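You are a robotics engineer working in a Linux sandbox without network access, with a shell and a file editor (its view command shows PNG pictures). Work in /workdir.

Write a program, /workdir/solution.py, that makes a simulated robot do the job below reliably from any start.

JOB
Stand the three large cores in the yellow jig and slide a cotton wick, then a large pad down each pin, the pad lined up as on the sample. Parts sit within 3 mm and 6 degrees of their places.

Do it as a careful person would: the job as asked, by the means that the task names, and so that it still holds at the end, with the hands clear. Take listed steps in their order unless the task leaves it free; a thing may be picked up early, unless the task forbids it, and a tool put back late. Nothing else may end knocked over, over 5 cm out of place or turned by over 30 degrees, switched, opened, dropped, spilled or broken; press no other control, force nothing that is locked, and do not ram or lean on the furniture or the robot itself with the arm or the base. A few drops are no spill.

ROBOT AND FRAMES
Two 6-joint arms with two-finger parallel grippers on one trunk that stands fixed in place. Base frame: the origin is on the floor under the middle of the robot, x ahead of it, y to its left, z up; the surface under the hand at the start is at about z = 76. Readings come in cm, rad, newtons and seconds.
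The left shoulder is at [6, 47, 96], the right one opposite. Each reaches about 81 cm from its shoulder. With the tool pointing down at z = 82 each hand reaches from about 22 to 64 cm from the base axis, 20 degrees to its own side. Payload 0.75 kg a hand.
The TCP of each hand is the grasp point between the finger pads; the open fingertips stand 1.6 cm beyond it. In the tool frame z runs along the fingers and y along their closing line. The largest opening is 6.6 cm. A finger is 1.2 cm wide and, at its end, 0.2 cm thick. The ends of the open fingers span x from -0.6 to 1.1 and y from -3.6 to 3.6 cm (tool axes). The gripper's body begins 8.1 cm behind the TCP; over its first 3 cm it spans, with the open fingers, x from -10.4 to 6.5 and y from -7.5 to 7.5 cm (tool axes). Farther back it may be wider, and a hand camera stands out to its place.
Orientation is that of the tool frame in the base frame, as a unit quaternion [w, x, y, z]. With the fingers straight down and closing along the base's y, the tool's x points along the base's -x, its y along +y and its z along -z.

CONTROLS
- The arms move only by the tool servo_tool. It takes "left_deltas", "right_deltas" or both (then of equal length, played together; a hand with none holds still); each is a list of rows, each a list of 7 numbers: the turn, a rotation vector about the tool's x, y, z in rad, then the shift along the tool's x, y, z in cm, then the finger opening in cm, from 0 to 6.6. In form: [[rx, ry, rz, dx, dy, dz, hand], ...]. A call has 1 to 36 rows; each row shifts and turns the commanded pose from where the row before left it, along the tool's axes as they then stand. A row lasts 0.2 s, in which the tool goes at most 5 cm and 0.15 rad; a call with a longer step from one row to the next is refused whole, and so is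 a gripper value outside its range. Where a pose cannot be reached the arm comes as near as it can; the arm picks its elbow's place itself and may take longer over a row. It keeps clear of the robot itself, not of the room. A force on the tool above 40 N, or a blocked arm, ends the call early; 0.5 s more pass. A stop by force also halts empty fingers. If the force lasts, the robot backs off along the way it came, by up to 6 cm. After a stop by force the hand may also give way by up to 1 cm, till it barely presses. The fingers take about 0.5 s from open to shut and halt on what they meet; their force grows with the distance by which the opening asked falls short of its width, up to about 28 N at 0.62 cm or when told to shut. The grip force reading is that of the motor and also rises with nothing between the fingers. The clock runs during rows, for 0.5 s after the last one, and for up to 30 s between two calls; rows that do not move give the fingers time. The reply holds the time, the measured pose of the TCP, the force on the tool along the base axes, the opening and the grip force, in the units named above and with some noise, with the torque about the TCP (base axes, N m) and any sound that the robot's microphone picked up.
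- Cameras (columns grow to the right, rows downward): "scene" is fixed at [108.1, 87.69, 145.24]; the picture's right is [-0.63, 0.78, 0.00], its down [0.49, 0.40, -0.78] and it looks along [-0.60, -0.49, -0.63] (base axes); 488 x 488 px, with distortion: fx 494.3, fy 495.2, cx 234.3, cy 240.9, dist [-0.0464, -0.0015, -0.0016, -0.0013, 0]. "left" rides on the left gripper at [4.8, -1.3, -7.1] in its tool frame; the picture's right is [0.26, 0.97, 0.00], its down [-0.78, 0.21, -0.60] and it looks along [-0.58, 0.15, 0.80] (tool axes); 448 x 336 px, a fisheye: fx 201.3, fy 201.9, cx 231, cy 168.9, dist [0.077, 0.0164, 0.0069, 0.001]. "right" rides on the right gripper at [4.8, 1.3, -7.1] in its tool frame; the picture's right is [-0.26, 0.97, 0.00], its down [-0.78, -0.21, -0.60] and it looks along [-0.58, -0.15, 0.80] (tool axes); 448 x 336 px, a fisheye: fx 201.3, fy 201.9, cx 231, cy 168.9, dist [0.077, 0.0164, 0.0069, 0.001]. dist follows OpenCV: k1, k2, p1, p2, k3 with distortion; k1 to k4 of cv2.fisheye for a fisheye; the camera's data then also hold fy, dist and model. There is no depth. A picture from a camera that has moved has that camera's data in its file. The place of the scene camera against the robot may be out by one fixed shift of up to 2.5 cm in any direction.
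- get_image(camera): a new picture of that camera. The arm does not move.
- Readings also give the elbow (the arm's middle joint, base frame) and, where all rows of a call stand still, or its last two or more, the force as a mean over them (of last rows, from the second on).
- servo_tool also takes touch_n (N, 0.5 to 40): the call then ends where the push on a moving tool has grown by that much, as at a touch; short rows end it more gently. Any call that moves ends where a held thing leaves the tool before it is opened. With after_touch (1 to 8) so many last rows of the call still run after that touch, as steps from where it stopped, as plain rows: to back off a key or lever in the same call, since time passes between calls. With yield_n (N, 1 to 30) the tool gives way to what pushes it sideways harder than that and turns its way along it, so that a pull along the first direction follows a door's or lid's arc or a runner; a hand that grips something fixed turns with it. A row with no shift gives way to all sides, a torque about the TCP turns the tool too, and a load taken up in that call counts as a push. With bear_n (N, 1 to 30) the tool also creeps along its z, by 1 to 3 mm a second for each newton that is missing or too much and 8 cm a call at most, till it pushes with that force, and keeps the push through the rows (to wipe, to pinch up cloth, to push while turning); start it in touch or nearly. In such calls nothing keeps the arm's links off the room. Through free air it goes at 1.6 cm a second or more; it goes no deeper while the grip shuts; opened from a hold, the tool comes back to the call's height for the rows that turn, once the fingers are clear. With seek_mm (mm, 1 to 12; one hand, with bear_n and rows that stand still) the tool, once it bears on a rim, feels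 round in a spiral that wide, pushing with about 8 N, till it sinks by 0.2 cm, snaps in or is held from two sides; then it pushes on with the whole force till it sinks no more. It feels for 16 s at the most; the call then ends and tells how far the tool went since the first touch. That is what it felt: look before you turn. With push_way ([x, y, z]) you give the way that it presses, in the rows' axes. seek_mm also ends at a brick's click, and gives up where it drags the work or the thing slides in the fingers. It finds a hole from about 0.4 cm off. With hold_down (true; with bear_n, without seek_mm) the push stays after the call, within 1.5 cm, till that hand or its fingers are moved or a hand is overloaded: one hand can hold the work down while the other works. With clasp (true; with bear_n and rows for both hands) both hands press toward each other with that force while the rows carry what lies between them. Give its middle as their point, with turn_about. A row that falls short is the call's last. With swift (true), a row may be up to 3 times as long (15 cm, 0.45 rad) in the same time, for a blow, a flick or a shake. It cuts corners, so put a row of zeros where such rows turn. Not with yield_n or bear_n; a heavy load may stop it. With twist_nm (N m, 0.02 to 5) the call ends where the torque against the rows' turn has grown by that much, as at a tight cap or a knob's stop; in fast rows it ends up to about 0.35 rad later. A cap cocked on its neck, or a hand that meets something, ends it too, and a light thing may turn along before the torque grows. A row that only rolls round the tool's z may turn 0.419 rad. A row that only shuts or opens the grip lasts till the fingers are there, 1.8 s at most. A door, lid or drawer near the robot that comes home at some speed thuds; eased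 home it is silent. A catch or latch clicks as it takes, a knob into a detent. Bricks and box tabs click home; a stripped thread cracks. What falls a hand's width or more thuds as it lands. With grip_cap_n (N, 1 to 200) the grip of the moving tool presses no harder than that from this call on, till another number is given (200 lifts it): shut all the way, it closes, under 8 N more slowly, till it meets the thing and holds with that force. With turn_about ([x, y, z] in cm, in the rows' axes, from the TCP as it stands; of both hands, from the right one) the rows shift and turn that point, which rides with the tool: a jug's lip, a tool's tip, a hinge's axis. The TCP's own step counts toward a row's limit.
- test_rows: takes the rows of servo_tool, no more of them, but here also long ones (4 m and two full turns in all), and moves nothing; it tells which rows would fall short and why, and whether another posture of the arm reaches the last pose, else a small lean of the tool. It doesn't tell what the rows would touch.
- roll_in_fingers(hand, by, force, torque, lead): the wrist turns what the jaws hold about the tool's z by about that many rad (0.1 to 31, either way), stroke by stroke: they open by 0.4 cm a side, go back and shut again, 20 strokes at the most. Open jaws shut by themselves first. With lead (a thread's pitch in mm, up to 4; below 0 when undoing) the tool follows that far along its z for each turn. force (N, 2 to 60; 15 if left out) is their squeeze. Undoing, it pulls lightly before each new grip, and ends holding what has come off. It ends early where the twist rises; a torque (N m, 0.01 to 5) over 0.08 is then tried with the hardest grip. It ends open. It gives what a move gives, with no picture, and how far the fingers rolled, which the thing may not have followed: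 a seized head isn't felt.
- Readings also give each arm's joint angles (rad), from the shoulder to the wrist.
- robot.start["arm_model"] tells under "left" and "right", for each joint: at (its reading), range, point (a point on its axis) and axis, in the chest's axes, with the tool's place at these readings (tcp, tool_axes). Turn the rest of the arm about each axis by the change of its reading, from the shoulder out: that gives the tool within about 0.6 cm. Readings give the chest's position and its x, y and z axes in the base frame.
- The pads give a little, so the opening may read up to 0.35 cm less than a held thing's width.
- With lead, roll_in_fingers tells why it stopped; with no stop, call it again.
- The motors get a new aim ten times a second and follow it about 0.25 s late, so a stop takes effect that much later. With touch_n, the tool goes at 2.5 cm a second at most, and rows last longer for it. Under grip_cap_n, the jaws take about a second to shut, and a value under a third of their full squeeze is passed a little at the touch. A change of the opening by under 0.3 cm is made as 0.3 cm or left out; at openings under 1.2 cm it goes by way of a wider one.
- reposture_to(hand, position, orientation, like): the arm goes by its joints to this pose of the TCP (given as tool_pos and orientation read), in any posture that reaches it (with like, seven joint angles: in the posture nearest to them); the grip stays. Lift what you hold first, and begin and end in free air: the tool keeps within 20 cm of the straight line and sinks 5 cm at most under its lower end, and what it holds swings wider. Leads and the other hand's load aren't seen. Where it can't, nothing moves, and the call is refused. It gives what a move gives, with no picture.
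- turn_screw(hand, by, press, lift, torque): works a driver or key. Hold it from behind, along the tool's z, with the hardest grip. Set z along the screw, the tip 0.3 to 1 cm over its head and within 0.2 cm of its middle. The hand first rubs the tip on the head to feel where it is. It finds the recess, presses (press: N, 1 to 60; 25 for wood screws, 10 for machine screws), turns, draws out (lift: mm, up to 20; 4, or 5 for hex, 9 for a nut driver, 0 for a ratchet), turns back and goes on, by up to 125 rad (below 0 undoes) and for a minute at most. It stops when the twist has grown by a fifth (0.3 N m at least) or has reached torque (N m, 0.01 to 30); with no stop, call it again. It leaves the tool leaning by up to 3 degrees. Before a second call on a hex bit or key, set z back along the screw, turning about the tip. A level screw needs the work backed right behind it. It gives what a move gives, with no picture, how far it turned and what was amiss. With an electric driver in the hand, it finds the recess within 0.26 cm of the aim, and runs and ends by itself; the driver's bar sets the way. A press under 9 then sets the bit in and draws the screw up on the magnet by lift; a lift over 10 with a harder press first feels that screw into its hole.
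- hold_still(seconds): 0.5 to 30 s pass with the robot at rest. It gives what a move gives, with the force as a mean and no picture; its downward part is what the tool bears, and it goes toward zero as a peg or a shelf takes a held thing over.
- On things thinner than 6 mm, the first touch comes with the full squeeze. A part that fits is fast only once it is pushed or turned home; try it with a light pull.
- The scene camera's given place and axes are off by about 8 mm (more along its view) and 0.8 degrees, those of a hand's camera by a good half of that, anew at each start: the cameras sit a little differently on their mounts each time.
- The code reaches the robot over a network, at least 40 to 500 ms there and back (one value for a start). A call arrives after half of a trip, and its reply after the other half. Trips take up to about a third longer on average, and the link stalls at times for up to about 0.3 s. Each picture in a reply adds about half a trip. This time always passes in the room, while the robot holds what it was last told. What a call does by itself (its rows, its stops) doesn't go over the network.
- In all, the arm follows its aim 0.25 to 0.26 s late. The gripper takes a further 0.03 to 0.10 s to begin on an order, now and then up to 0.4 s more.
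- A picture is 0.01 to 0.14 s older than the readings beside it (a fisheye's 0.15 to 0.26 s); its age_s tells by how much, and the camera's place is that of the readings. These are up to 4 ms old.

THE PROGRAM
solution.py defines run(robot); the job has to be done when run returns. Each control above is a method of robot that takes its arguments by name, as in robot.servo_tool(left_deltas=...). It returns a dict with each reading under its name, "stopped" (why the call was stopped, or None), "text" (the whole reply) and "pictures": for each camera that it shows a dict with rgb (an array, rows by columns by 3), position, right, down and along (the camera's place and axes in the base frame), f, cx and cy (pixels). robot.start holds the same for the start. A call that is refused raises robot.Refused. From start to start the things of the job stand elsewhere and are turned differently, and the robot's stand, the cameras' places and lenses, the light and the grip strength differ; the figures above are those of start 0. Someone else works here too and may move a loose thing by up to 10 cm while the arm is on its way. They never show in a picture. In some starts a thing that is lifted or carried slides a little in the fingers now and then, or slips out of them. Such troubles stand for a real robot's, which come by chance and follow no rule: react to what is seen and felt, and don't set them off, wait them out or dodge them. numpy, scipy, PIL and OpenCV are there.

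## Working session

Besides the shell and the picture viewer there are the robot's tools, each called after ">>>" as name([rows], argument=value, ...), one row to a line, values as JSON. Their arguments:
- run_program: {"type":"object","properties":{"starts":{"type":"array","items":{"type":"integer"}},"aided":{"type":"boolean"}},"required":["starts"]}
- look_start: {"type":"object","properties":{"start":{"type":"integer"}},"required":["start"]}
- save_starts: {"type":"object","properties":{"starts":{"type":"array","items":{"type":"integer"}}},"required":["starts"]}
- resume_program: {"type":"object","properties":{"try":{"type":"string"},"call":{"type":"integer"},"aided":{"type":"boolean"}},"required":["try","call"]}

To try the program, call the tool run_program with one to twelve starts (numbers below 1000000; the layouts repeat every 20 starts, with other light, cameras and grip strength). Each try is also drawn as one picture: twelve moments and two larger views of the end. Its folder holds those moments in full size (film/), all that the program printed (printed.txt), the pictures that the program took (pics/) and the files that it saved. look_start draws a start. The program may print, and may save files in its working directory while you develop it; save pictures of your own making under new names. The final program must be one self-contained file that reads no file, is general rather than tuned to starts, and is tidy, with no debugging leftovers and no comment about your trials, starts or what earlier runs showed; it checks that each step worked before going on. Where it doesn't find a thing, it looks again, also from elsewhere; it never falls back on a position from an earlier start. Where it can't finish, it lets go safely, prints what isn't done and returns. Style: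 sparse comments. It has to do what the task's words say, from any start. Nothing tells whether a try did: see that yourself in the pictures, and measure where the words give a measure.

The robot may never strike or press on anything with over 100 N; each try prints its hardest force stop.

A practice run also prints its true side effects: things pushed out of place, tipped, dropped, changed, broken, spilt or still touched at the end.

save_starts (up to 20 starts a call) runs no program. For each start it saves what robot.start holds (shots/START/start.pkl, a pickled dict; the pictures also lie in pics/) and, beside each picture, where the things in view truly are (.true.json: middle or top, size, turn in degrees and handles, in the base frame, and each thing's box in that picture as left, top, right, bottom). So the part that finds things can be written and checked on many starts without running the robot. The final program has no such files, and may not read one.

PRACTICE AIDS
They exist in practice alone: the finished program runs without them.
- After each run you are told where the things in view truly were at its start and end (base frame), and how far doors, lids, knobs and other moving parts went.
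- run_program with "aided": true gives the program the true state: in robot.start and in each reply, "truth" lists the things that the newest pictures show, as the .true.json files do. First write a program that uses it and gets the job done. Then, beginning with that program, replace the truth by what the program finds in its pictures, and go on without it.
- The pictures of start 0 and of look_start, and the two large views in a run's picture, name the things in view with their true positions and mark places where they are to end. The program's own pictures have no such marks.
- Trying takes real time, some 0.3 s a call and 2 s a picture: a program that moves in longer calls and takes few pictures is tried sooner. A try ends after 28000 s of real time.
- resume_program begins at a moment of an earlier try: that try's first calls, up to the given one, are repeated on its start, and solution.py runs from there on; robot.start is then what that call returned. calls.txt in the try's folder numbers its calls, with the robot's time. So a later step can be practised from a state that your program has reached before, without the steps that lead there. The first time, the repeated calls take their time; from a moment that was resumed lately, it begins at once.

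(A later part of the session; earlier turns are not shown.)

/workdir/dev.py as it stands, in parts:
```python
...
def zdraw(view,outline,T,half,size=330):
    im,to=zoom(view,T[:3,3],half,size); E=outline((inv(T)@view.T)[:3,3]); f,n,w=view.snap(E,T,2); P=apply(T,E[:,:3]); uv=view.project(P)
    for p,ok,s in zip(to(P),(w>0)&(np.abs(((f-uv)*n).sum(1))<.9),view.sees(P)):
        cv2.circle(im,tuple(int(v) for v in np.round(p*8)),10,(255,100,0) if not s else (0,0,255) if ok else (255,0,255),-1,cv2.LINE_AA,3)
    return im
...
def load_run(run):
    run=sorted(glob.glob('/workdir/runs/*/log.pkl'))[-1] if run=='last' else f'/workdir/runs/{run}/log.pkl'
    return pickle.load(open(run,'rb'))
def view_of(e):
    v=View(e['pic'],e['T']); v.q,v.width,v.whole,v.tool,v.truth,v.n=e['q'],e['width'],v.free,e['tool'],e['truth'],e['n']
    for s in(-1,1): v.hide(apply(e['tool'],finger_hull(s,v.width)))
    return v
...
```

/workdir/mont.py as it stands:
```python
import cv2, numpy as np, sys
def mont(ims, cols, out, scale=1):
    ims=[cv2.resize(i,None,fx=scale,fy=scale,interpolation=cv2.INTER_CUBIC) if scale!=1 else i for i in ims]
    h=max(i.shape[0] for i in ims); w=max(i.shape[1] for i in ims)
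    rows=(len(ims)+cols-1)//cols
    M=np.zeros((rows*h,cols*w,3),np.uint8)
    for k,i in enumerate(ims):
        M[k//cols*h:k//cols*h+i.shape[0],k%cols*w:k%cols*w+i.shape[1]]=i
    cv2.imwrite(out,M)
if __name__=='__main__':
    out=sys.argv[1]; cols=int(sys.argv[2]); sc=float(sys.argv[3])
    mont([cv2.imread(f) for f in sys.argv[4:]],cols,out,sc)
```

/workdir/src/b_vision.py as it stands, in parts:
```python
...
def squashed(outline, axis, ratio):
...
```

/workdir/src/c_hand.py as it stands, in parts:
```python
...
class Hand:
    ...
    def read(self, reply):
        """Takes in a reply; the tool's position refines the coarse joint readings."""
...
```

```bash
cd /workdir; cat src/b_vision.py; cat dbg.py lines.sh resume.sh ed.py
```

```text
# ---------------------------------------------------------------- pictures and outline fitting

LIGHT, YELLOW, WHITE, EITHER = range(4)  # EITHER is the strongest of the others, with no side known to be brighter


class View:
    """A fisheye picture and the pose it was taken from."""

    def __init__(self, picture, T):
        self.T, self.k, self.screens = T, picture["dist"], []
        self.f = np.array([picture["f"], picture["fy"]])
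        self.c = np.array([picture["cx"], picture["cy"]])
        self.rgb = picture["rgb"].astype(np.float32)
        r, g, b = np.moveaxis(self.rgb, -1, 0)
        self.planes = np.dstack([0.45 * (r + g) + 0.1 * b, 0.7 * (r - b), np.minimum(r, b)])
        soft = cv2.GaussianBlur(self.planes, (0, 0), 1.2)
        slope = np.stack([np.gradient(soft, axis=1), np.gradient(soft, axis=0)], -1)
        v, u = np.indices(r.shape)
        slope = np.concatenate([slope, slope[v, u, norm(slope, axis=-1).argmax(-1)][:, :, None]], 2)
        self.slope = slope / (norm(slope, axis=-1, keepdims=True) + 5)
        self.free = np.pad(np.hypot(u - self.c[0], v - self.c[1])[3:-3, 3:-3] < 232, 3)

    def at(self, T):
        other = copy.copy(self)
        other.T = T
        return other

    def project(self, points):
        C = apply(inv(self.T), points)
        r = np.hypot(C[..., 0], C[..., 1]) + 1e-12
        t = np.minimum(np.arctan2(r, C[..., 2]), 1.5)
        bent = t * (1 + t * t * np.polyval(self.k[::-1], t * t))
        return C[..., :2] * (bent / r)[..., None] * self.f + self.c

    def pixel(self, uv):
        rows, columns = self.free.shape
        index = np.clip(np.rint(uv).astype(int), 0, (columns - 1, rows - 1))
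        return index[..., 1], index[..., 0]

    def sees(self, points):
        return self.free[self.pixel(self.project(points))] & ~blocked(points, self.T[:3, 3], self.screens)

    def behind(self, screens):
        """The same view, leaving out what these boxes hide."""
        other = copy.copy(self)
        other.screens = screens
        return other

    def hide(self, points, margin=2):
        """Leaves out what lies behind the hull of these points."""
        mask = np.zeros(self.free.shape, np.uint8)
        hull = cv2.convexHull(np.rint(self.project(points)).astype(np.int32))
        cv2.fillConvexPoly(mask, hull, 1)
        cv2.polylines(mask, [hull], True, 1, 2 * margin)
        self.free = self.free & (mask == 0)

    def sample(self, image, uv):
        uv = uv.astype(np.float32)
        return cv2.remap(image, uv[..., 0], uv[..., 1], cv2.INTER_LINEAR)

    def normals(self, edges, T):
        """Where the edge points fall, and the picture's direction towards their brighter side."""
        uv, along, bright = (self.project(apply(T, edges[:, :3] + 0.01 * d))
                             for d in (0, edges[:, 3:6], edges[:, 6:9]))
        n = unit((along - uv)[:, ::-1] * (-1, 1))
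        return uv, n * np.sign((n * (bright - uv)).sum(1))[:, None]

    def match(self, edges, poses):
        """How well the outline agrees with the picture at each of some similar poses."""
        n = self.normals(edges, poses[0])[1]
        v, u = self.pixel(self.project(apply(poses, edges[:, :3])))
        agree = (self.slope[v, u, edges[:, 9].astype(int)] * n).sum(-1)
        agree = np.where(edges[:, 9] == EITHER, np.abs(agree), agree)
        return np.where(self.free[v, u], agree, 0.1).mean(-1)

    def snap(self, edges, T, reach):
        """The nearest picture edge to each outline point: place, normal and weight."""
        uv, n = self.normals(edges, T)
        s, i = np.arange(-reach - 1.5, reach + 1.6, 0.5), np.arange(len(edges))
        line = uv[:, None] + s[:, None] * n[:, None]
        beside = n[:, None, ::-1] * (-1, 1)
        level = sum(self.sample(self.planes, line + d * beside) for d in (-1, 0, 1)) / 3
        s, rise = s[2:-2], (level[:, 4:] - level[:, :-4]) / 2
        rise = np.dstack([rise, np.abs(rise).max(-1)])[i, :, edges[:, 9].astype(int)]
        peak = (rise[:, 1:-1] >= rise[:, :-2]) & (rise[:, 1:-1] >= rise[:, 2:])
        merit = peak * np.sqrt(np.maximum(rise[:, 1:-1], 0)) * np.exp(-0.5 * (s[1:-1] / reach) ** 2)
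        k = merit.argmax(1) + 1
        a, b, c = rise[i, k - 1], rise[i, k], rise[i, k + 1]
        found = uv + n * (s[k] + np.clip((c - a) / (8 * b - 4 * a - 4 * c + 1e-6), -0.5, 0.5))[:, None]
        good = (b > 3.5) & peak[i, k - 1] & self.free[self.pixel(found)]
        return found, n, good * np.minimum(b / 12, 1)


class Fit:
    """The pose near T, within the covariance, at which outlines best fit their views."""

    def __init__(self, pairs, T, covariance, reaches=(5, 4, 3, 2, 2), start=None):
        prior = inv(covariance)
        x = np.zeros(6) if start is None else unstep(inv(T) @ start)
        for reach in reaches:
            self.T, rows = T @ step(x), []
            for view, outline in pairs:
                edges = outline((inv(self.T) @ view.T)[:3, 3])
                edges = edges[view.sees(apply(self.T, edges[:, :3]))]
                if len(edges):
                    found, n, weight = view.snap(edges, self.T, reach)
                    r, J = linearise(lambda d: ((view.project(apply(self.T @ step(d), edges[:, :3]))
                                                 - found) * n).sum(-1), np.zeros(6))
                    rows.append(np.column_stack([J, r, weight]))
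            rows = np.vstack(rows + [np.zeros((1, 8))])
            J, r, weight, d = rows[:, :6], rows[:, 6], rows[:, 7], np.zeros(6)
            for _ in range(8):
                w = weight / np.sqrt(1 + ((r + J @ d) * 4 / reach) ** 2)
                A = J * w[:, None]
                d = -np.linalg.solve(A.T @ A + prior, A.T @ (r * w) + prior @ x)
            x, miss = unstep(inv(T) @ self.T @ step(d)), r + J @ d
        self.T, self.rows = T @ step(x), np.column_stack([A, miss * w])
        self.covariance = inv(A.T @ A + prior)
        self.count = len(rows) - 1
        self.support = np.sum((weight > 0) & (np.abs(miss) < 0.9)) / max(self.count, 20)


def search(pairs, T, covariance):
    """Like Fit, for a pose that may be many pixels off."""
    random, root = np.random.default_rng(0), np.linalg.cholesky(covariance)
    outlines = [(view, outline((inv(T) @ view.T)[:3, 3])) for view, outline in pairs]
    outlines = [(view, edges[~blocked(apply(T, edges[:, :3]), view.T[:3, 3], view.screens)])
                for view, edges in outlines]
    kept = np.zeros((1, 6))
    for width, count, keep in ((1.2, 2500, 30), (0.3, 900, 12), (0.12, 600, 4)):
        tried = np.vstack([kept, kept[random.integers(len(kept), size=count)]
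                           + width * random.standard_normal((count, 6))])
        poses = T @ step(tried @ root.T)
        merit = sum(view.match(edges[::len(edges) // 90 + 1], poses) for view, edges in outlines if len(edges))
        kept = tried[np.argsort(0.002 * (tried**2).sum(1) - merit / len(pairs))[:keep]]
    fits = [Fit(pairs, T, covariance, start=T @ step(root @ x)) for x in kept]
    return max(fits, key=lambda fit: fit.support)


# ---------------------------------------------------------------- outlines
# An outline is a table of points, each with its tangent, its brighter side and a colour plane,
# for an eye at a given place in the thing's own frame.

def line(a, b, bright, plane, count, trim=0.15):
    a, b = np.array(a, float), np.array(b, float)
    points = a + np.linspace(trim, norm(b - a) - trim, count)[:, None] * unit(b - a)
    return np.hstack([points, np.tile(np.r_[unit(b - a), bright, plane], (count, 1))])


@functools.lru_cache(None)
def oval(a, b, power, count):
    """Points round a superellipse, and its outward normals there."""
    angle = (np.arange(count) + 0.5) * 2 * np.pi / count
    way = np.column_stack([np.cos(angle), np.sin(angle), 0 * angle])
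    way /= norm(way, power, axis=1, keepdims=True)
    return way * (a, b, 0), unit(np.sign(way) * np.abs(way) ** (power - 1) / (a, b, 1))


def rim(shape, z, sign, plane, count):
    points, out = oval(*shape, count)
    return np.column_stack([points + z * Z, np.cross(Z, out), -sign * out, np.full(count, plane)])


def flanks(shape, low, high, eye, sign, plane, count):
    """The two lines where an upright oval rod turns away from the eye."""
    points, out = oval(*shape, 180)
    front = ((eye - points) * out).sum(1) > 0
    return np.vstack([np.empty((0, 10))]
                     + [line(points[i] + low * Z, points[i] + high * Z, -sign * out[i], plane, count)
                        for i in np.flatnonzero(front != np.roll(front, 1))])


def cap(shape, z, up, eye, plane, count):
    """The part of a pale rod's end that stands against the background."""
    edges = rim(shape, z, 1, plane, count)
    front = ((eye - edges[:, :3]) * edges[:, 6:9]).sum(1) < 0
    shown = up * (eye[2] - z) > 0
    if not shown:
        edges[:, 6:9] = 0.3 * edges[:, 6:9] - up * Z
    return edges[front != shown]


def pad_outline(eye):
    shape, end, steep = (2.185, 1.245, 2.72), np.sign(eye[2]), (abs(eye[2]) - 1.7) / norm(eye[:2])
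    edges = [flanks(shape, -1.6, 1.6, eye, 1, EITHER, 12)]
    edges += [cap(shape, up * 1.64, up, eye, EITHER, 40) for up in (-1, 1)]
    if steep > 0.35:
        face = rim((2.13, 1.195, 2.72), end * 1.71, 1, EITHER, 24)
        edges.append(face[face[:, 6:8] @ unit(eye[:2]) < -0.3])
    if steep > 0.9:
        edges.append(rim((0.44, 0.44, 2), end * 1.56, -1, WHITE, 12))
    return np.vstack(edges)


def squashed(outline, axis, ratio):
    scale = np.eye(3) + (ratio - 1) * np.outer(axis, axis)

    def narrower(eye):
        edges = outline(inv(scale) @ eye)
        return np.hstack([(edges[:, :9].reshape(-1, 3) @ scale).reshape(-1, 9), edges[:, 9:]])
    return narrower


def wick_outline(eye):
    shape = (0.4, 0.4, 2)
    edges = [flanks(shape, -1.18, 1.18, eye, 1, EITHER, 12)]
    for up in (-1, 1):
        edges.append(cap(shape, up * 1.18, up, eye, EITHER, 16))
        if up * eye[2] > 1.2 + 0.4 * norm(eye[:2]):
            edges.append(rim((0.21, 0.21, 2), up * 1.18, -1, WHITE, 10))
    return np.vstack(edges)


PIN_TIP = 4.6
CORE_SOLID = [box((0.1, 0, -2.5), (1.8, 0.7, 2.1)), box((0, 0, -1.3), (1.5, 1.0, 0.9)),
              box((0, 0, -0.18), (1.85, 0.9, 0.1))]
LABEL = np.array([[-1.377, 0.834, -3.86], [1.257, 0.834, -3.86], [1.257, 0.834, -2.35], [-1.377, 0.834, -2.35]])


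def core_outline(eye):
    flange, ball = (2.192, 1.22, 2.72), (PIN_TIP - 0.165) * Z
    sight = unit(eye - ball)
    out = rot(np.outer(np.linspace(-0.9, 0.9, 5), sight)) @ unit(Z - sight[2] * sight)
    edges = [flanks((0.15, 0.15, 2), 1.5, PIN_TIP - 0.1, eye, 1, EITHER, 12),
             np.column_stack([ball + 0.15 * out, np.cross(sight, out), -out, np.full(len(out), EITHER)]),
             cap(flange, -0.03, 1, eye, EITHER, 40), cap(flange, -0.37, -1, eye, EITHER, 40),
             flanks((1.782, 1.026, 3), -2.1, -0.7, eye, -1, LIGHT, 6)]
    if eye[1] > 0.3 * norm(eye):
        edges += [line(a, b, LABEL.mean(0) - (a + b) / 2, LIGHT, 8, 0.25)
                  for a, b in zip(LABEL, np.roll(LABEL, 1, 0))]
    edges = np.vstack(edges)
    return edges[~blocked(edges[:, :3], eye, CORE_SOLID)]


POCKETS = (-6.6, 0.0, 6.6)
RACK = np.array([-10.51, -4.5, 0.0])
PEGS = RACK + grid([0], (-3.6, 0, 3.6), [0])
SAMPLE = np.array([0.5, 18.7, 0.0])


def station_outline(eye):
    hx, hy, top, foot = 1.9, 9.79, 2.953, 0.43
    rack, edges = RACK + 0.593 * Z, []
    for s in (-1, 1):
        flank, end = s * eye[0] > hx + 0.3, s * eye[1] > hy + 0.3
        edges += [line((s * hx, -hy, top), (s * hx, hy, top), -s * X, LIGHT if flank else YELLOW, 36),
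                  line((-hx, s * hy, top), (hx, s * hy, top), -s * Y, LIGHT if end else YELLOW, 12),
                  line(rack + (s * 1.288, -6.4, 0), rack + (s * 1.288, 6.4, 0), -s * X, WHITE, 22),
                  line(rack + (-1.288, s * 6.4, 0), rack + (1.288, s * 6.4, 0), -s * Y, WHITE, 8)]
        for t in (-1, 1):
            if end != (t * eye[0] > hx + 0.3):
                edges.append(line((t * hx, s * hy, foot), (t * hx, s * hy, top),
                                  -t * X if end else -s * Y, YELLOW, 7))
        if end:
            edges.append(line((-hx, s * hy, foot), (hx, s * hy, foot), Z, YELLOW, 10))
        if s * eye[1] > 0:
            edges.append(line((-2.2, s * 11.39, 0.33), (2.2, s * 11.39, 0.33), -s * Y, WHITE, 10))
        for y in POCKETS:
            if s * eye[0] > 0.6 * eye[2]:
                edges.append(line((s * 1.068, y - 2, top), (s * 1.068, y + 2, top), s * X, LIGHT, 7))
            if s * (eye[1] - y) > 0.6 * eye[2]:
                edges.append(line((-1, y + s * 2.014, top), (1, y + s * 2.014, top), s * Y, LIGHT, 5))
        if eye[0] < -6:
            z = 1.643 + s * 0.629
            edges += [line((-hx, s * 3.535, 1), (-hx, s * 3.535, 2.3), s * Y, YELLOW, 4),
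                      line((-hx, -3.5, z), (-hx, 3.5, z), s * Z, YELLOW, 10)]
    return np.vstack(edges)


def finger_outline(opening):
    def outline(eye):
        edges = []
        for s in (-1, 1):
            far, near = np.array([[-0.155, s * opening / 2, 1.6], [0.827, s * opening / 2, 1.6]])
            outer = near + s * 0.187 * Y
            edges += [line(far, far + 4.5 * np.array([-0.363, s * 0.101, -1]), -X, LIGHT, 20, 0.25),
                      line(outer, outer + 3 * np.array([0.203, s * 0.434, -1]), X, LIGHT, 14, 0.25)]
            if opening / 2 > s * eye[1] + 0.4:
                edges.append(line(far, near, Z, LIGHT, 5, 0.25))
        return np.vstack(edges)
    return outline


def finger_hull(s, opening):
    depth = np.linspace(0, 9.1, 8)[:, None]
    points = np.vstack([(-0.155, 0, 1.6) + depth * (-0.363, 0.101, -1),
                        (0.827, 0, 1.6) + depth * (0.203, 0.101, -1),
                        (0.827, 0.187, 1.6) + depth * (0.203, 0.434, -1)])
    return (points + opening / 2 * Y) * (1, s, 1)


def plan_view(view, image, height, centre, half, cell):
    """The image laid flat at a height: rows run along x and columns along y."""
    xs, ys = (np.arange(c - h, c + h, cell) for c, h in zip(centre, half))
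    points = grid(xs, ys, [height]).reshape(len(xs), len(ys), 3)
    uv = view.project(points)
    return view.sample(image, uv), view.free[view.pixel(uv)], points


def spot_jig(view):
    """The rough pose of the one yellow bar of the jig's size in a picture, or None."""
    r, g, b = np.moveaxis(view.rgb, -1, 0)
    yellow = ((np.minimum(r, g) > 1.2 * b + 15) & (np.abs(r - g) < 0.25 * r)).astype(np.float32)
    flat, _, points = plan_view(view, yellow, 2.2, (0, 0), (30, 40), 0.25)
    best = (0.4, None)
    for yaw in np.arange(-24, 25, 4) * DEG:
        cells = np.abs(apply(turn(Z, -yaw), grid(*[np.arange(-56, 57) / 4] * 2, [0])))
        inside = (cells[:, 0] < 2) & (cells[:, 1] < 9.8)
        around = (cells[:, 0] < 5.5) & (cells[:, 1] < 13) & ~((cells[:, 0] < 3) & (cells[:, 1] < 11))
        kernel = inside / inside.sum() - 1.5 * around / around.sum()
        merit = cv2.filter2D(flat, -1, kernel.reshape(113, 113).astype(np.float32))
        at = np.unravel_index(merit.argmax(), merit.shape)
        if merit[at] > best[0]:
            best = (merit[at], pose(points[at] * (1, 1, 0)) @ turn(Z, yaw))
    return best[1]



import pickle, time, traceback
np.set_printoptions(precision=2, suppress=True, linewidth=170, legacy='1.25')
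LOG, NOW, ORIGIN, CALLS, LINES = [], [0], [None], [0], []
_picture, _read = Hand.picture, Hand.read
def log(*a): LINES.append('%.0f ' % NOW[0] + ' '.join(str(x) for x in a))
def note(**k): LOG.append(dict(k='note', t=NOW[0], **k))
def delta(A, B):
    d = unstep(inv(A) @ B); return np.r_[(A[:3, :3] @ d[:3]).round(2), (A[:3, :3] @ d[3:] / DEG).round(1)]
def describe(hold): return '%d%s' % (round(np.degrees(np.arccos(-hold[2, 2]))), 't' if hold[2, 0] > 0 else 'd')
NAMES = {'core': 'large core', 'pad': 'large pad', 'wick': 'cotton wick'}
def against(kind, T, view):
    ts = [t for t in (getattr(view, 'truth', None) or []) if t['name'] == NAMES[kind.name]]
    if not ts or ORIGIN[0] is None: return None
    t = min(ts, key=lambda t: norm(np.array(t['centre']) - ORIGIN[0] - T[:3, 3]))
    return (np.array(t['centre']) - ORIGIN[0] - T[:3, 3]).round(2), t.get('tilt'), round(np.degrees(np.arccos(min(1, abs(T[2, 2]))))), round((t['yaw'] - np.degrees(np.arctan2(T[1, 0], T[0, 0])) + 90) % 180 - 90)
class Spy:
    def __init__(self, robot): self.robot, self.start, self.Refused = robot, robot.start, robot.Refused
    def __getstate__(self): return {}
    def __getattr__(self, name):
        if name.startswith('__'): raise AttributeError(name)
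        def call(**k):
            CALLS[0] += 1; self.last = getattr(self.robot, name)(**k); return self.last
        return call
def picture(self, *a, **k):
    view = _picture(self, *a, **k); r = self.robot.last
    view.truth = r.get('truth'); view.n = sum(e['k'] == 'pic' for e in LOG)
    LOG.append(dict(k='pic', n=view.n, hand=self.name, pic=r['pictures'][self.name], q=view.q, width=view.width, T=view.T, tool=self.tool,
                    x=self.x, base=self.base, mount=self.mount, truth=view.truth, t=NOW[0]))
    return view
def read(self, reply):
    _read(self, reply); NOW[0] = reply['time_s']; self.reply = {k: v for k, v in reply.items() if k != 'pictures'}
    if reply.get('stopped'): log('STOP', reply['stopped'])
    LOG.append(dict(k='read', hand=self.name, q=self.q, reply=self.reply, aim=self.drive.aim if hasattr(self, 'drive') else None))
Hand.picture, Hand.read = picture, read
STATES = {}
def checkpoint(job):
    if globals().get('STOP_AFTER', 99) <= len(STATES) or NOW[0] > globals().get("MAX_TIME", 1800) or sum('TROUBLE' in l for l in LINES) > globals().get('MAX_TROUBLES', 8): raise SystemError('enough')
    STATES[CALLS[0]] = dict(hands=[dict({k: v for k, v in h.__dict__.items() if k not in ('robot', 'drive')}, drive=dict(h.drive.__dict__), sightings=list(h.sightings)) for h in job.hands],
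                            parts=[(p.kind.name, p.T, p.placed, next((i for i, s in enumerate(job.stacks) if p in s), None)) for p in job.parts], origin=ORIGIN[0])
    log('CHECKPOINT', CALLS[0], 'cpu %.0f' % time.process_time())
def restore(job, state):
    kinds = {k.name: k for k in (CORE, WICK, PAD)}; job.parts = []; ORIGIN[0] = state['origin']
    for h, s in zip(job.hands, state['hands']):
        s = dict(s); h.drive.__dict__.update(s.pop('drive')); h.__dict__.update(s)
    for name, T, placed, i in state['parts']:
        p = Part(kinds[name], T); p.placed = placed; job.parts.append(p)
        if i is not None: job.stacks[i].append(p); job.stacks[i].sort(key=lambda p: ORDER.index(p.kind))
if 'RESUME' in globals():
    CALLS[0] = RESUME_CALL
    Job.begin = lambda self: restore(self, RESUME)
_run = run
def run(robot):
    w = [t['centre'] for t in robot.start.get('truth') or [] if t['name'] == 'cotton wick']
    if w and 'RESUME' not in globals(): ORIGIN[0] = np.array([w[0][0] + 10.5, next(y for y in (-12, -7, -2, 3, 8) if min(abs(w[0][1] + 4.5 - y - k * 3.6) for k in (-1, 0, 1)) < .12), 76])
    try: _run(Spy(robot))
    except SystemError: print("cut")
    except Exception: print(traceback.format_exc()[-900:])
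    pickle.dump(LOG, open('log.pkl', 'wb')); pickle.dump(STATES, open('states.pkl', 'wb')); open('lines.txt', 'w').write('\n'.join(LINES) + '\n')
#!/bin/bash
d=$(ls -d /workdir/runs/${1:-*}* | tail -1)
sed 's/array//g; s/  */ /g; s/\[ /[/g; s/ \]/]/g; s/[(),]//g; s/\([^0-9]\)0\./\1./g; s/\. / /g' $d/lines.txt | cut -c1-170
#!/bin/bash
# resume.sh RUN CALL [moves] [extra.py]
cd /workdir
python3 - "$@" <<'P'
import sys,pickle,base64
S=pickle.load(open(f'runs/{sys.argv[1]}/states.pkl','rb')); c=int(sys.argv[2])
open('res.py','w').write(f"\nimport pickle,base64\nRESUME=pickle.loads(base64.b64decode({base64.b64encode(pickle.dumps(S[c]))!r}))\nRESUME_CALL={c}\nSTOP_AFTER={sys.argv[3] if len(sys.argv)>3 else 99}\n"+(open(sys.argv[4]).read() if len(sys.argv)>4 else ''))
P
./build.sh res.py
def sub(f,a,b):
    f='/workdir/src/'+f+'.py'*(not f.endswith('.py')); s=open(f).read(); assert s.count(a)==1,(f,a,s.count(a)); open(f,'w').write(s.replace(a,b))
def cut(f,a,b,new):
    f='/workdir/src/'+f+'.py'*(not f.endswith('.py')); s=open(f).read(); i=s.index(a); j=s.index(b,i) if b else len(s); open(f,'w').write(s[:i]+new+s[j:])
```

```bash
cd /workdir; ./lines.sh 020_start14 | awk '$1>980' | head -120; cat dev.py
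```

```text
993 locate pad [118] sup .93 n 80 moved [-.02 -.05 .09 -.1 4.1 -.4] true [.01 .05 -.07] 0 3 1
993 locate pad [118] sup .00 n 0 moved [- - - - - .] true [.04 .02 -.16] 90 90 0
993 locate pad [118] sup .93 n 40 moved [-.01 .05 .01 -.6 .8 1.] true [.05 -.1  -.19] 90 90 -1
996 locate pad [118 119] sup .89 n 157 moved [.01 .11 -.13 4.7 2.9 .3] true [-.02 -.12 .15] 0 5 0
1001 settle [.04 -.12 -.01 .01 -.01 .]
1003 settle [.05 -.02 .01  -.01 -.]
1003 locate pad [118 119 120] sup .80 n 171 moved [.01 -.01 -.01 -.2 .3 -.4] true [-.03 -.1  .16] 0 5 0
1007 STOP stopped in row 3 right hand: the held thing left the tool; the commanded pose is now the measured one
1007 grip 2.11 30.4 [-7.4 -5 .4]
1009 settle [.06 .14 .14 -.02 -.03 .]
1011 settle [.09 .12 .13 -.02 -.03 .01]
1013 settle [.08 .12 - -.01 -.04 .01]
1015 settle [.08 .13  -.01 -.04 .01]
1016 turned [-.01 .1 .06 1 .2 .2] [.2 .8 -.9] 2.11 30.6
1021 locate pad [121] sup .90 n 79 moved [.04 -.01 -.13 .7 1.5 .4] true [-.04 .01 .16] 0 2 1
1021 misfit [.04 -.13 1.68 .39]
1021 CHECKPOINT 354 cpu 223
1021 MOVE pad right [-9.8 -22.5] 4.4 50t .0 
1033 locate pad [122] sup .98 n 85 moved [.07 .02 -.03 .2 .2 -.6] true [-.03 -  -.12] 90 90 0
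1033 locate pad [122] sup .86 n 74 moved [.06 -.06 -.01 -.2 1.4 .] true [-.02 .01 -.18] 90 90 0
1037 locate pad [122 123] sup .91 n 170 moved [.02 .05 -.09 .8 .1 -.8] true [.02 -.03 -.07] 90 89 1
1041 settle [.02 .11 .07 -  -.02]
1043 settle [.08  .01  .01 -.01]
1043 locate pad [122 123 124] sup .86 n 250 moved [ -.04 .02 -.1 - .3] true [.02 .01 -.09] 90 89 0
1048 STOP stopped in row 3 right hand: the held thing left the tool; the commanded pose is now the measured one
1048 grip 3.26 3.2 [3.2 .1 -.2]
1051 track 125 sup .52 n 61 3.26 3.4
1051 slid sup .66 n 58 [-.05  -.19 -14.6 1.1 10.9]
1051 in hand [.13 .02 .91] [-.11 .02 -.06 -11.5 .5 9.2] [.02 -.08 -.03] 90 90 -1
1051 TROUBLE the pad cannot be fitted as it is held
1062 track 126 sup .52 n 65 3.26 3.4
1062 slid sup .74 n 62 [.11 .04 -.25 1.5 1.5 -1.1]
1062 in hand [.24 .05 .65] [.11 .04 -.25 1.4 1.5 -1.1] [.05 .26 -.17] 90 88 -1
1062 TROUBLE the right arm cannot go straight to its aim
1071 track 127 sup .72 n 61 3.26 3.1
1071 in hand [.24 .05 .65] [.11 .04 -.26 1.1 1.3 -1.1] [.09 .22 -.16] 92 90 -1
1071 TROUBLE the right arm cannot go straight to its aim
1080 track 128 sup .69 n 61 3.26 3.1
1080 slid sup .80 n 69 [.02 -.06 .58 3.2 10.3 -2.7]
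1080 in hand [.24 .05 .65] [.11 .04 -.26 1 1.2 -1.3] [.08 .19 -.14] 92 90 -1
1080 TROUBLE the right arm cannot go straight to its aim
1090 track 129 sup .70 n 60 3.26 2.5
1090 slid sup .80 n 69 [.03 -.07 .55 2.4 10.7 -2.6]
1090 in hand [.23 .03 .67] [.1 .02 -.24  1 -1.5] [.14 .23 -.12] 92 90 -2
1090 TROUBLE the right arm cannot go straight to its aim
1100 track 130 sup .62 n 60 3.26 3.7
1100 slid sup .81 n 69 [.03 -.06 .55 3.3 10.8 -2.5]
1100 in hand [.23 .03 .65] [.1 .02 -.25 .3 .9 -1.7] [.09 .25 -.16] 92 90 -2
1100 TROUBLE the right arm cannot go straight to its aim
1110 track 131 sup .69 n 61 3.26 3.1
1110 slid sup .79 n 70 [.04 -.05 .54 2.7 10.9 -2.4]
1110 in hand [.23 .03 .62] [.1 .01 -.28 1.6 .5 -2.2] [.1  .17 -.18] 92 89 -1
1118 locate pad [132] sup .75 n 85 moved [-.03 .32 .03 -.4 -3.4 -2.] true [.03 -.02 -.08] 90 90 0
1118 CHECKPOINT 387 cpu 243
1118 MOVE pad right [-16 -26.7] 4.4 50t .0 
1124 locate pad [133] sup .79 n 85 moved [-.01 -.01 -.03 .5 -1.3 -.5] true [.04 -.02 -.05] 90 90 0
1127 locate pad [133 134] sup .81 n 171 moved [-.02 -.04 -.01 .7 -2 -.3] true [.05 .01 -.08] 90 90 0
1132 settle [-.01 -.02 .02 -  .03]
1132 locate pad [133 134 135] sup .76 n 251 moved [- -.03 .04 -.1 -.2 -.2] true [.05 .05 -.12] 90 90 1
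1136 STOP stopped in row 3 right hand: the held thing left the tool; the commanded pose is now the measured one
1136 grip 3.3 3.7 [.1 -.1 2.2]
1139 track 136 sup .76 n 59 3.3 3.3
1139 in hand [.26 -.01 .97] [.03 -.01 .01 .6 -.1 -.1] [-.01 -.05 -.09] 90 89 0
1139 vantage 2.5 .0 .9
1148 track 137 sup 1.00 n 59 3.3 3.4
1148 in hand [.27 - .97] [.04 - .01 -.2 .4 .4] [-.12 -.04 .08] 1 1 0
1148 vantage 2.5 2.0 1.14
1152 track 138 sup .98 n 59 3.3 3.7
1152 in hand [.28 - .96] [.05 -   .5 .2] [-.1  -.02 .05] 1 1 0
1152 locate core [137 138] sup .85 n 117 moved [.02  .17 1.8 -.4 .] true [-.02 -  -.22] 0 2 0
1156 settle [.05 -.07 .05  .01 -.01]
1158 settle [.01 -.02 .04 .01 .02 .02]
1158 track 139 sup .98 n 59 3.3 3.2
1158 in hand [.29 - .95] [.06 - -.01 -.1 .7 .3] [-.05 .02 .06] 2 1 0
1158 over [.04 .02 .52 -.3  .2]
1162 track 140 sup 1.00 n 59 3.3 3.9
1162 in hand [.28 - .95] [.05 - -.01 .2 .6 .2] [-.06 -.01 .09] 2 2 0
1162 dipped [.05 .07 -1.01 .3 - .3] [1.7 1.8 -.3]
1162 settle [.05 .06 .07  -.02 .02]
1167 eased 3.98 .7
1169 down 2.4 [.11 -.01 2.37 .3 -.1 -.2] [4.3 10 -1.1] 3.98 1.0
1172 down 1.2 [.01 -.1 1.15 -.1 .1 .1] [-1.4 -2.2 -1.] 3.98 .7
1174 down -.15 [.03 -.02 -.09 .2 .1 -.] [2.2 5.4 -.8] 3.98 .3
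1179 locate pad [141] sup .88 n 84 moved [-.02 -.04 .01 -.1 - -7.4] true [.02 .04 .02] 0 0 1
1179 misfit [.04 .01 .12 7.42]
1179 CHECKPOINT 413 cpu 250
1179 MOVE pad left [- -.] 2.5 20d .0 ADJUST
1193 locate pad [142] sup .77 n 81 moved [.06 .19 .23 .2 2 3.3] true [-.04 -.15 -.21] 0 2 -2
1197 locate pad [142 143] sup .72 n 151 moved [.1 .21 .2 .1 1.8 3.3] true [-.08 -.17 -.18] 0 2 -2
1201 settle [.02 .13 -.04 .02 .01 -.]
1203 settle [.06 .06 -.02 .01 - .]
1203 locate pad [142 143 144] sup .59 n 217 moved [.02  -.04 .1 -.3 -.2] true [-.11 -.17 -.14] 0 2 -2
1207 STOP stopped in row 3 left hand: the held thing left the tool; the commanded pose is now the measured one
1207 grip 2.11 30.7 [4.1 -3 .1]
1209 settle [.17 -.14 .22 -.02 .02 -.]
1211 settle [.02 -.04 .08   -.01]
1213 settle [.04 -.1 .06  .01 -.]
1215 settle [-.09 .04 -.02 .01 - -.01]
1216 turned [.08 -.12 .5 -.4 -.2 -.1] [11.3 -9.3 -.2] 2.08 29.4
1218 down -.15 [.05 -.05 .28 -.3 -.1 .1] [2.9 -2.1 .1] 2.1 29.8
1227 locate pad [146] sup .85 n 82 moved [.08 .06 .24 .6 1.2 .4] true [-.08 -.16 -.21] 0 1 -2
1227 misfit [.1 .24 1.33 .38]
1227 CHECKPOINT 433 cpu 253
1227 MOVE pad right [-15.6 -15.4] 4.4 75d [-16 -12.] 
1243 locate pad [147] sup .84 n 58 moved [-.12 -.13 .06 .2 - .5] true [.15 .07 -.25] 90 89 0
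1247 locate pad [147 148] sup .69 n 116 moved [-.07 -.06 .01 -.1 .5 .3] true [.1  .01 -.19] 90 89 0
1251 settle [.03 -.02 .04 .01 -.01 .01]
1251 locate pad [147 148 149] sup .73 n 180 moved [   .1 .4 .] true [.1  .01 -.19] 90 89 0
1255 grip 3.3 4.2 [-3.2 -5.1 .3]
1257 STOP stopped in row 1 right hand: the held thing left the tool; the commanded pose is now the measured one
1265 track 150 sup .88 n 49 3.3 3.4
1265 in hand [.38 .01 1.01] [.01 .01 - -.4 1.8 -.2] [.01 .05 -.14] 91 88 0
1276 locate pad [151] sup .83 n 58 moved [.09 .05 .08 1.1 .5 -.4] true [.01 .05 -.13] 90 89 0
1276 CHECKPOINT 451 cpu 262
1276 MOVE pad left [-15.9 -11.9] 4.4 65t 6.6 
1289 locate pad [152] sup .96 n 73 moved [.02 .13 .07 -1.6 2.3 .5] true [-.01 -.08 -.21] 90 90 0
1292 locate pad [152 153] sup .96 n 146 moved [ .12 .07 -2.6 3.9 .4] true [  -.07 -.21] 90 90 0
1296 settle [-.04 -.09 .02 -.01 -.01 -.]
1296 locate pad [152 153 154] sup .93 n 224 moved [.01 -.02 - -.4 1 -.3] true [-.01 -.06 -.21] 90 90 0
1300 grip 3.52 5.0 [1 -3.3 .2]
import pickle,glob,time,sys,os
for f in sorted(glob.glob('/workdir/src/[a-y]_*.py')): exec(compile(open(f).read(),f,'exec'))
from mont import mont
np.set_printoptions(precision=3,suppress=True,linewidth=170)
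def draw(view,items,sc=2,crop=None):
    im=cv2.resize(np.ascontiguousarray(view.rgb[...,::-1]).astype(np.uint8),None,fx=sc,fy=sc,interpolation=cv2.INTER_CUBIC)
    m=cv2.resize(view.free.astype(np.uint8),None,fx=sc,fy=sc,interpolation=cv2.INTER_NEAREST)
    cv2.drawContours(im,cv2.findContours(m,cv2.RETR_LIST,cv2.CHAIN_APPROX_NONE)[0],-1,(120,60,0),1)
    allp=[]
    for outline,T in items:
        E=outline((inv(T)@view.T)[:3,3]); f,n,w=view.snap(E,T,2); uv=view.project(apply(T,E[:,:3])); allp.append(uv)
        for p,ok in zip(uv,(w>0)&(np.abs(((f-uv)*n).sum(1))<.9)):
            if np.abs(p).max()<2000: cv2.circle(im,tuple(int(v) for v in np.round(((p+.5)*sc-.5)*8)),8,(0,0,255) if ok else (255,0,255),-1,cv2.LINE_AA,3)
    if crop:
        c=((allp[0].max(0)+allp[0].min(0))/2*sc).astype(int); im=cv2.getRectSubPix(im,(crop,crop),(float(c[0]),float(c[1])))
    return im
def truth_pose(t,O):
    x=rot([0,0,t.get('yaw',0)*DEG])[:,0]; z=np.cross(x,Z)*np.sin(t.get('tilt',0)*DEG)+Z*np.cos(t.get('tilt',0)*DEG)
    return pose(np.array(t['centre'])-O,np.stack([x,np.cross(z,x),z],1))
class Fake:
    def get_image(s,camera): return s.e['reply']
def zoom(view,P,half,size=330,gamma=.75):
    a=unit(P-view.T[:3,3]); r=unit(np.cross(a,Z+1e-3)); d=np.cross(a,r); s=np.linspace(-half,half,size)
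    uv=view.project(P+s[None,:,None]*r+s[:,None,None]*d).astype(np.float32)
    im=np.clip(cv2.remap(view.rgb,uv[...,0],uv[...,1],cv2.INTER_CUBIC),0,255)[...,::-1]
    im=np.ascontiguousarray((255*(im/255)**gamma).astype(np.uint8))
    def to(Q):
        v=Q-view.T[:3,3]; v=v/(v@a)[...,None]*norm(P-view.T[:3,3]); return (np.stack([v@r,v@d],-1)+half)/(2*half)*(size-1)
    return im,to
def zdraw(view,outline,T,half,size=330):
    im,to=zoom(view,T[:3,3],half,size); E=outline((inv(T)@view.T)[:3,3]); f,n,w=view.snap(E,T,2); P=apply(T,E[:,:3]); uv=view.project(P)
    for p,ok,s in zip(to(P),(w>0)&(np.abs(((f-uv)*n).sum(1))<.9),view.sees(P)):
        cv2.circle(im,tuple(int(v) for v in np.round(p*8)),10,(255,100,0) if not s else (0,0,255) if ok else (255,0,255),-1,cv2.LINE_AA,3)
    return im
def load_vs():
    out=[]
    for run,p,T,free,th in pickle.load(open('/workdir/vs.pkl','rb')):
        v=View(p,T); v.free=free; v.run=run; v.th=th; out.append(v)
    return out
def load_run(run):
    run=sorted(glob.glob('/workdir/runs/*/log.pkl'))[-1] if run=='last' else f'/workdir/runs/{run}/log.pkl'
    return pickle.load(open(run,'rb'))
def view_of(e):
    v=View(e['pic'],e['T']); v.q,v.width,v.whole,v.tool,v.truth,v.n=e['q'],e['width'],v.free,e['tool'],e['truth'],e['n']
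    for s in(-1,1): v.hide(apply(e['tool'],finger_hull(s,v.width)))
    return v
def fit_dims(groups,outline,keys,rounds=3):
    Ts=[T for vs,T in groups]
    for it in range(rounds):
        H=np.diag([1/.3**2 if k[-1]!='n' else 1/.5**2 for k in keys]); g=np.zeros(len(keys)); sup=[]
        for i,(vs,T0) in enumerate(groups):
            f=Fit([(v,outline) for v in vs],T0,spread([.2]*3,[.04]*3),(4,3,2,2),start=Ts[i]); T=Ts[i]=f.T; sup.append(f.support); R=[]
            for v in vs:
                eye=(inv(T)@v.T)[:3,3]; E=outline(eye); fd,n,w=v.snap(E,T,2); w=w*v.sees(apply(T,E[:,:3]))
                res=lambda E,d:((v.project(apply(T@step(d),E[:,:3]))-fd)*n).sum(-1)
                r,J=linearise(lambda d:res(E,d),np.zeros(6)); D=[]
                for k in keys:
                    DIM[k]+=1e-5; E2=outline(eye); DIM[k]-=1e-5
                    D.append(np.clip((res(E2,np.zeros(6))-r)/1e-5,-60,60) if len(E2)==len(E) else 0*r)
                R.append(np.column_stack([J,*D,r])*(w/np.sqrt(1+(r/.5)**2))[:,None])
            R=np.vstack(R); M=R.T@R; M[:6,:6]+=inv(spread([.06]*3,[.02]*3)); pr=inv(spread([.06]*3,[.02]*3))@unstep(inv(T0)@T); M[:6,-1]+=pr; M[-1,:6]+=pr
            S=M[6:,6:]-M[6:,:6]@inv(M[:6,:6])@M[:6,6:]; H+=S[:-1,:-1]; g+=S[:-1,-1]
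        d=-np.linalg.solve(H,g)
        for k,x in zip(keys,d): DIM[k]+=x
        print({k:round(float(DIM[k]),3) for k in keys},np.round(sup,2))
    print('off',np.array([unstep(inv(T0)@T) for (vs,T0),T in zip(groups,Ts)]).round(2))
    return Ts
def fake_bench(s):
    class R: start=pickle.load(open(f'/workdir/shots/{s}/start.pkl','rb'))
    jig,cs,ps=pickle.load(open('/workdir/layouts.pkl','rb'))[s]; b=Bench(R)
    for h in b.hands: h.base=pose((-jig[0],-jig[1],-76))
    b.parts=[Part(K,pose((x-jig[0],y-jig[1],0))@turn(Z,yaw*DEG)@K.rests[0]) for K,L in((CORE,cs),(PAD,ps)) for x,y,yaw in L]
    b.parts+=[Part(WICK,pose(RACK+(0,k*3.6,1.8))) for k in(-1,0,1)]
    return b
def describe(hold):
    return '%d%s'%(round(np.degrees(np.arccos(abs(hold[2,2]))) if 0 else np.degrees(np.arccos(-hold[2,2]))),'t' if hold[2,0]>0 else 'd')
def load_states(run):
    run=sorted(glob.glob('/workdir/runs/*/states.pkl'))[-1] if run=='last' else f'/workdir/runs/{run}/states.pkl'
    return pickle.load(open(run,'rb'))
def fake_job(state):
    class R: start=pickle.load(open('/workdir/shots/0/start.pkl','rb'))
    job=Job(R); kinds={k.name:k for k in(CORE,WICK,PAD)}
    for h,s in zip(job.hands,state['hands']):
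        s=dict(s); h.drive.__dict__.update(s.pop('drive')); h.__dict__.update(s)
    for name,T,placed,i in state['parts']:
        p=Part(kinds[name],T); p.placed=placed; job.parts.append(p)
        if i is not None: job.stacks[i].append(p); job.stacks[i].sort(key=lambda p: ORDER.index(p.kind))
    return job
def survey_views(run):
    L=[e for e in load_run(run) if e['k']=='pic']; S=load_states(run); job=fake_job(S[min(S)]); vs=[]
    for e in L[:12]:
        v=view_of(e); job.hands[e['hand']=='right'].mask_fingers(v); vs.append(v)
    return job,vs,S[min(S)]['origin']
def note(**k): pass
def checkpoint(j): pass
def delta(A,B):
    d=unstep(inv(A)@B); return np.r_[(A[:3,:3]@d[:3]).round(2),(A[:3,:3]@d[3:]/DEG).round(1)]
def against(*a): return None
```

```bash
cd /workdir; ./lines.sh 020_start14 | awk '$1>1296' | head -40; for r in runs/01[6-9]* runs/02*; do b=$(basename $r); ./lines.sh $b 2>/dev/null | grep -A8 "ADJUST" | grep -E "^[0-9]+ grip" | sed "s/^/$b /"; done | head -50
```

```text
1300 grip 3.52 5.0 [1 -3.3 .2]
1301 STOP stopped in row 1 left hand: the held thing left the tool; the commanded pose is now the measured one
1306 track 155 sup .73 n 59 3.3 3.2
1306 in hand [.29 .01 .97] [.01 .01 .01 -12.6 .2 5.5] [-.11 -.08 -.19] 90 90 0
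1306 TROUBLE the pad cannot be fitted as it is held
1310 TROUBLE there is no free way for the left arm
1315 TROUBLE there is no free way for the left arm
1320 TROUBLE there is no free way for the left arm
1325 TROUBLE there is no free way for the left arm
1330 TROUBLE there is no free way for the left arm
1334 TROUBLE there is no free way for the left arm
1339 TROUBLE there is no free way for the left arm
1344 TROUBLE there is no free way for the left arm
017_start0 589 grip 3.86 3.2 [6.4 7.6 .7]
017_start0 669 grip 3.84 3.3 [-2.2 3.1 -.1]
017_start0 700 grip 3.81 3.4 [.2 -.4 .2]
017_start2 626 grip 3.72 20.6 [.4 1.5 1.]
017_start2 741 grip 3.87 5.2 [5.5 7.5 .7]
017_start2 768 grip 3.83 3.4 [1.1 1.8 .]
017_start2 904 grip 3.87 5.2 [-.8 -.8 -.7]
018_start11 640 grip 2.13 2.0 [.8 -.1 -.2]
018_start11 693 grip 2.12 1.6 [.5 .4 .2]
018_start11 745 grip 2.13 2.0 [-2.7 -.9 .1]
018_start11 783 grip 2.12 .9 [-3.2 -2.2 -.2]
018_start11 835 grip 2.12 1.2 [-2 -1.7 -.4]
018_start11 883 grip 2.13 1.5 [2.7 2.1 -.1]
018_start11 939 grip 2.23 .4 [-3.3 -1.4 -.2]
018_start11 989 grip 2.11 1.8 [-.6 -1.1 -1.6]
018_start13 671 grip 2.18 2.8 [7.1 -7.1 -.1]
018_start13 794 grip 2.18 2.6 [-.9  .]
018_start17 186 grip 2.4 22.4 [5.5 -3.3 .4]
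018_start17 615 grip 2.1 30.7 [-3.3 -1.3 -.1]
018_start17 752 grip 2.19 4.5 [-7.4 4.3 -.3]
018_start17 880 grip 2.19 4.8 [.9 -1 -.1]
018_start7 566 grip 2.09 19.5 [3.4 2.4 .2]
018_start7 712 grip 2.13 3.7 [-6.6 -4.7 -.5]
018_start9 247 grip 2.4 27.7 [1.1 .5 -.6]
019_start15 806 grip 2.2 4.2 [.4 -.8 1.1]
019_start15 1489 grip 2.17 3.5 [1.9 .4 .4]
019_start9 1201 grip 2.14 25.2 [7.4 6.7 .9]
019_start9 1499 grip 2.16 1.1 [4.3 -2 -1.8]
020_start11 607 grip 2.21 3.4 [6.7 3.8 -.3]
020_start11 701 grip 2.22 3.5 [2.6 -2.2 1.6]
020_start11 829 grip 2.11 19.4 [5.5 -4.1 -.3]
020_start11 860 grip 2.19 3.4 [3.1 -2.8 .3]
020_start12 769 grip 2.21 3.1 [1.7 2 .2]
020_start12 1024 grip 2.18 2.4 [1.7 -2.4 .4]
020_start14 352 grip 2.4 22.1 [2 1.2 .4]
020_start14 1207 grip 2.11 30.7 [4.1 -3 .1]
020_start19 594 grip 2.12 19.2 [.3 -.2 -1.3]
020_start19 682 grip 2.12 19.4 [.3 .8 -1.9]
```

```bash
cd /workdir; export OMP_NUM_THREADS=1; cat > t.py <<'E'
exec(open('dev.py').read())
L=load_run('020_start14'); P={e['n']:e for e in L if e['k']=='pic'}
N=[e for e in L if e['k']=='note' and e.get('what')=='fit']
ims=[]
for n in (124,125,126,128,136,155):
    e=[x for x in N if n in x['views']][-1 if n>124 else 0]; v=view_of(P[n])
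    out=pad_outline
    if 'ratio' in e:
        ih=inv(v.tool)@e['T']; out=squashed(pad_outline,ih[1,:3],min(e['ratio'],1))
    ims.append(zdraw(v,out,e['T'],4.5,400))
cv2.imwrite('o.png',np.vstack([np.hstack(ims[:3]),np.hstack(ims[3:])]))
E
python3 t.py
```

```text
(no output)
```

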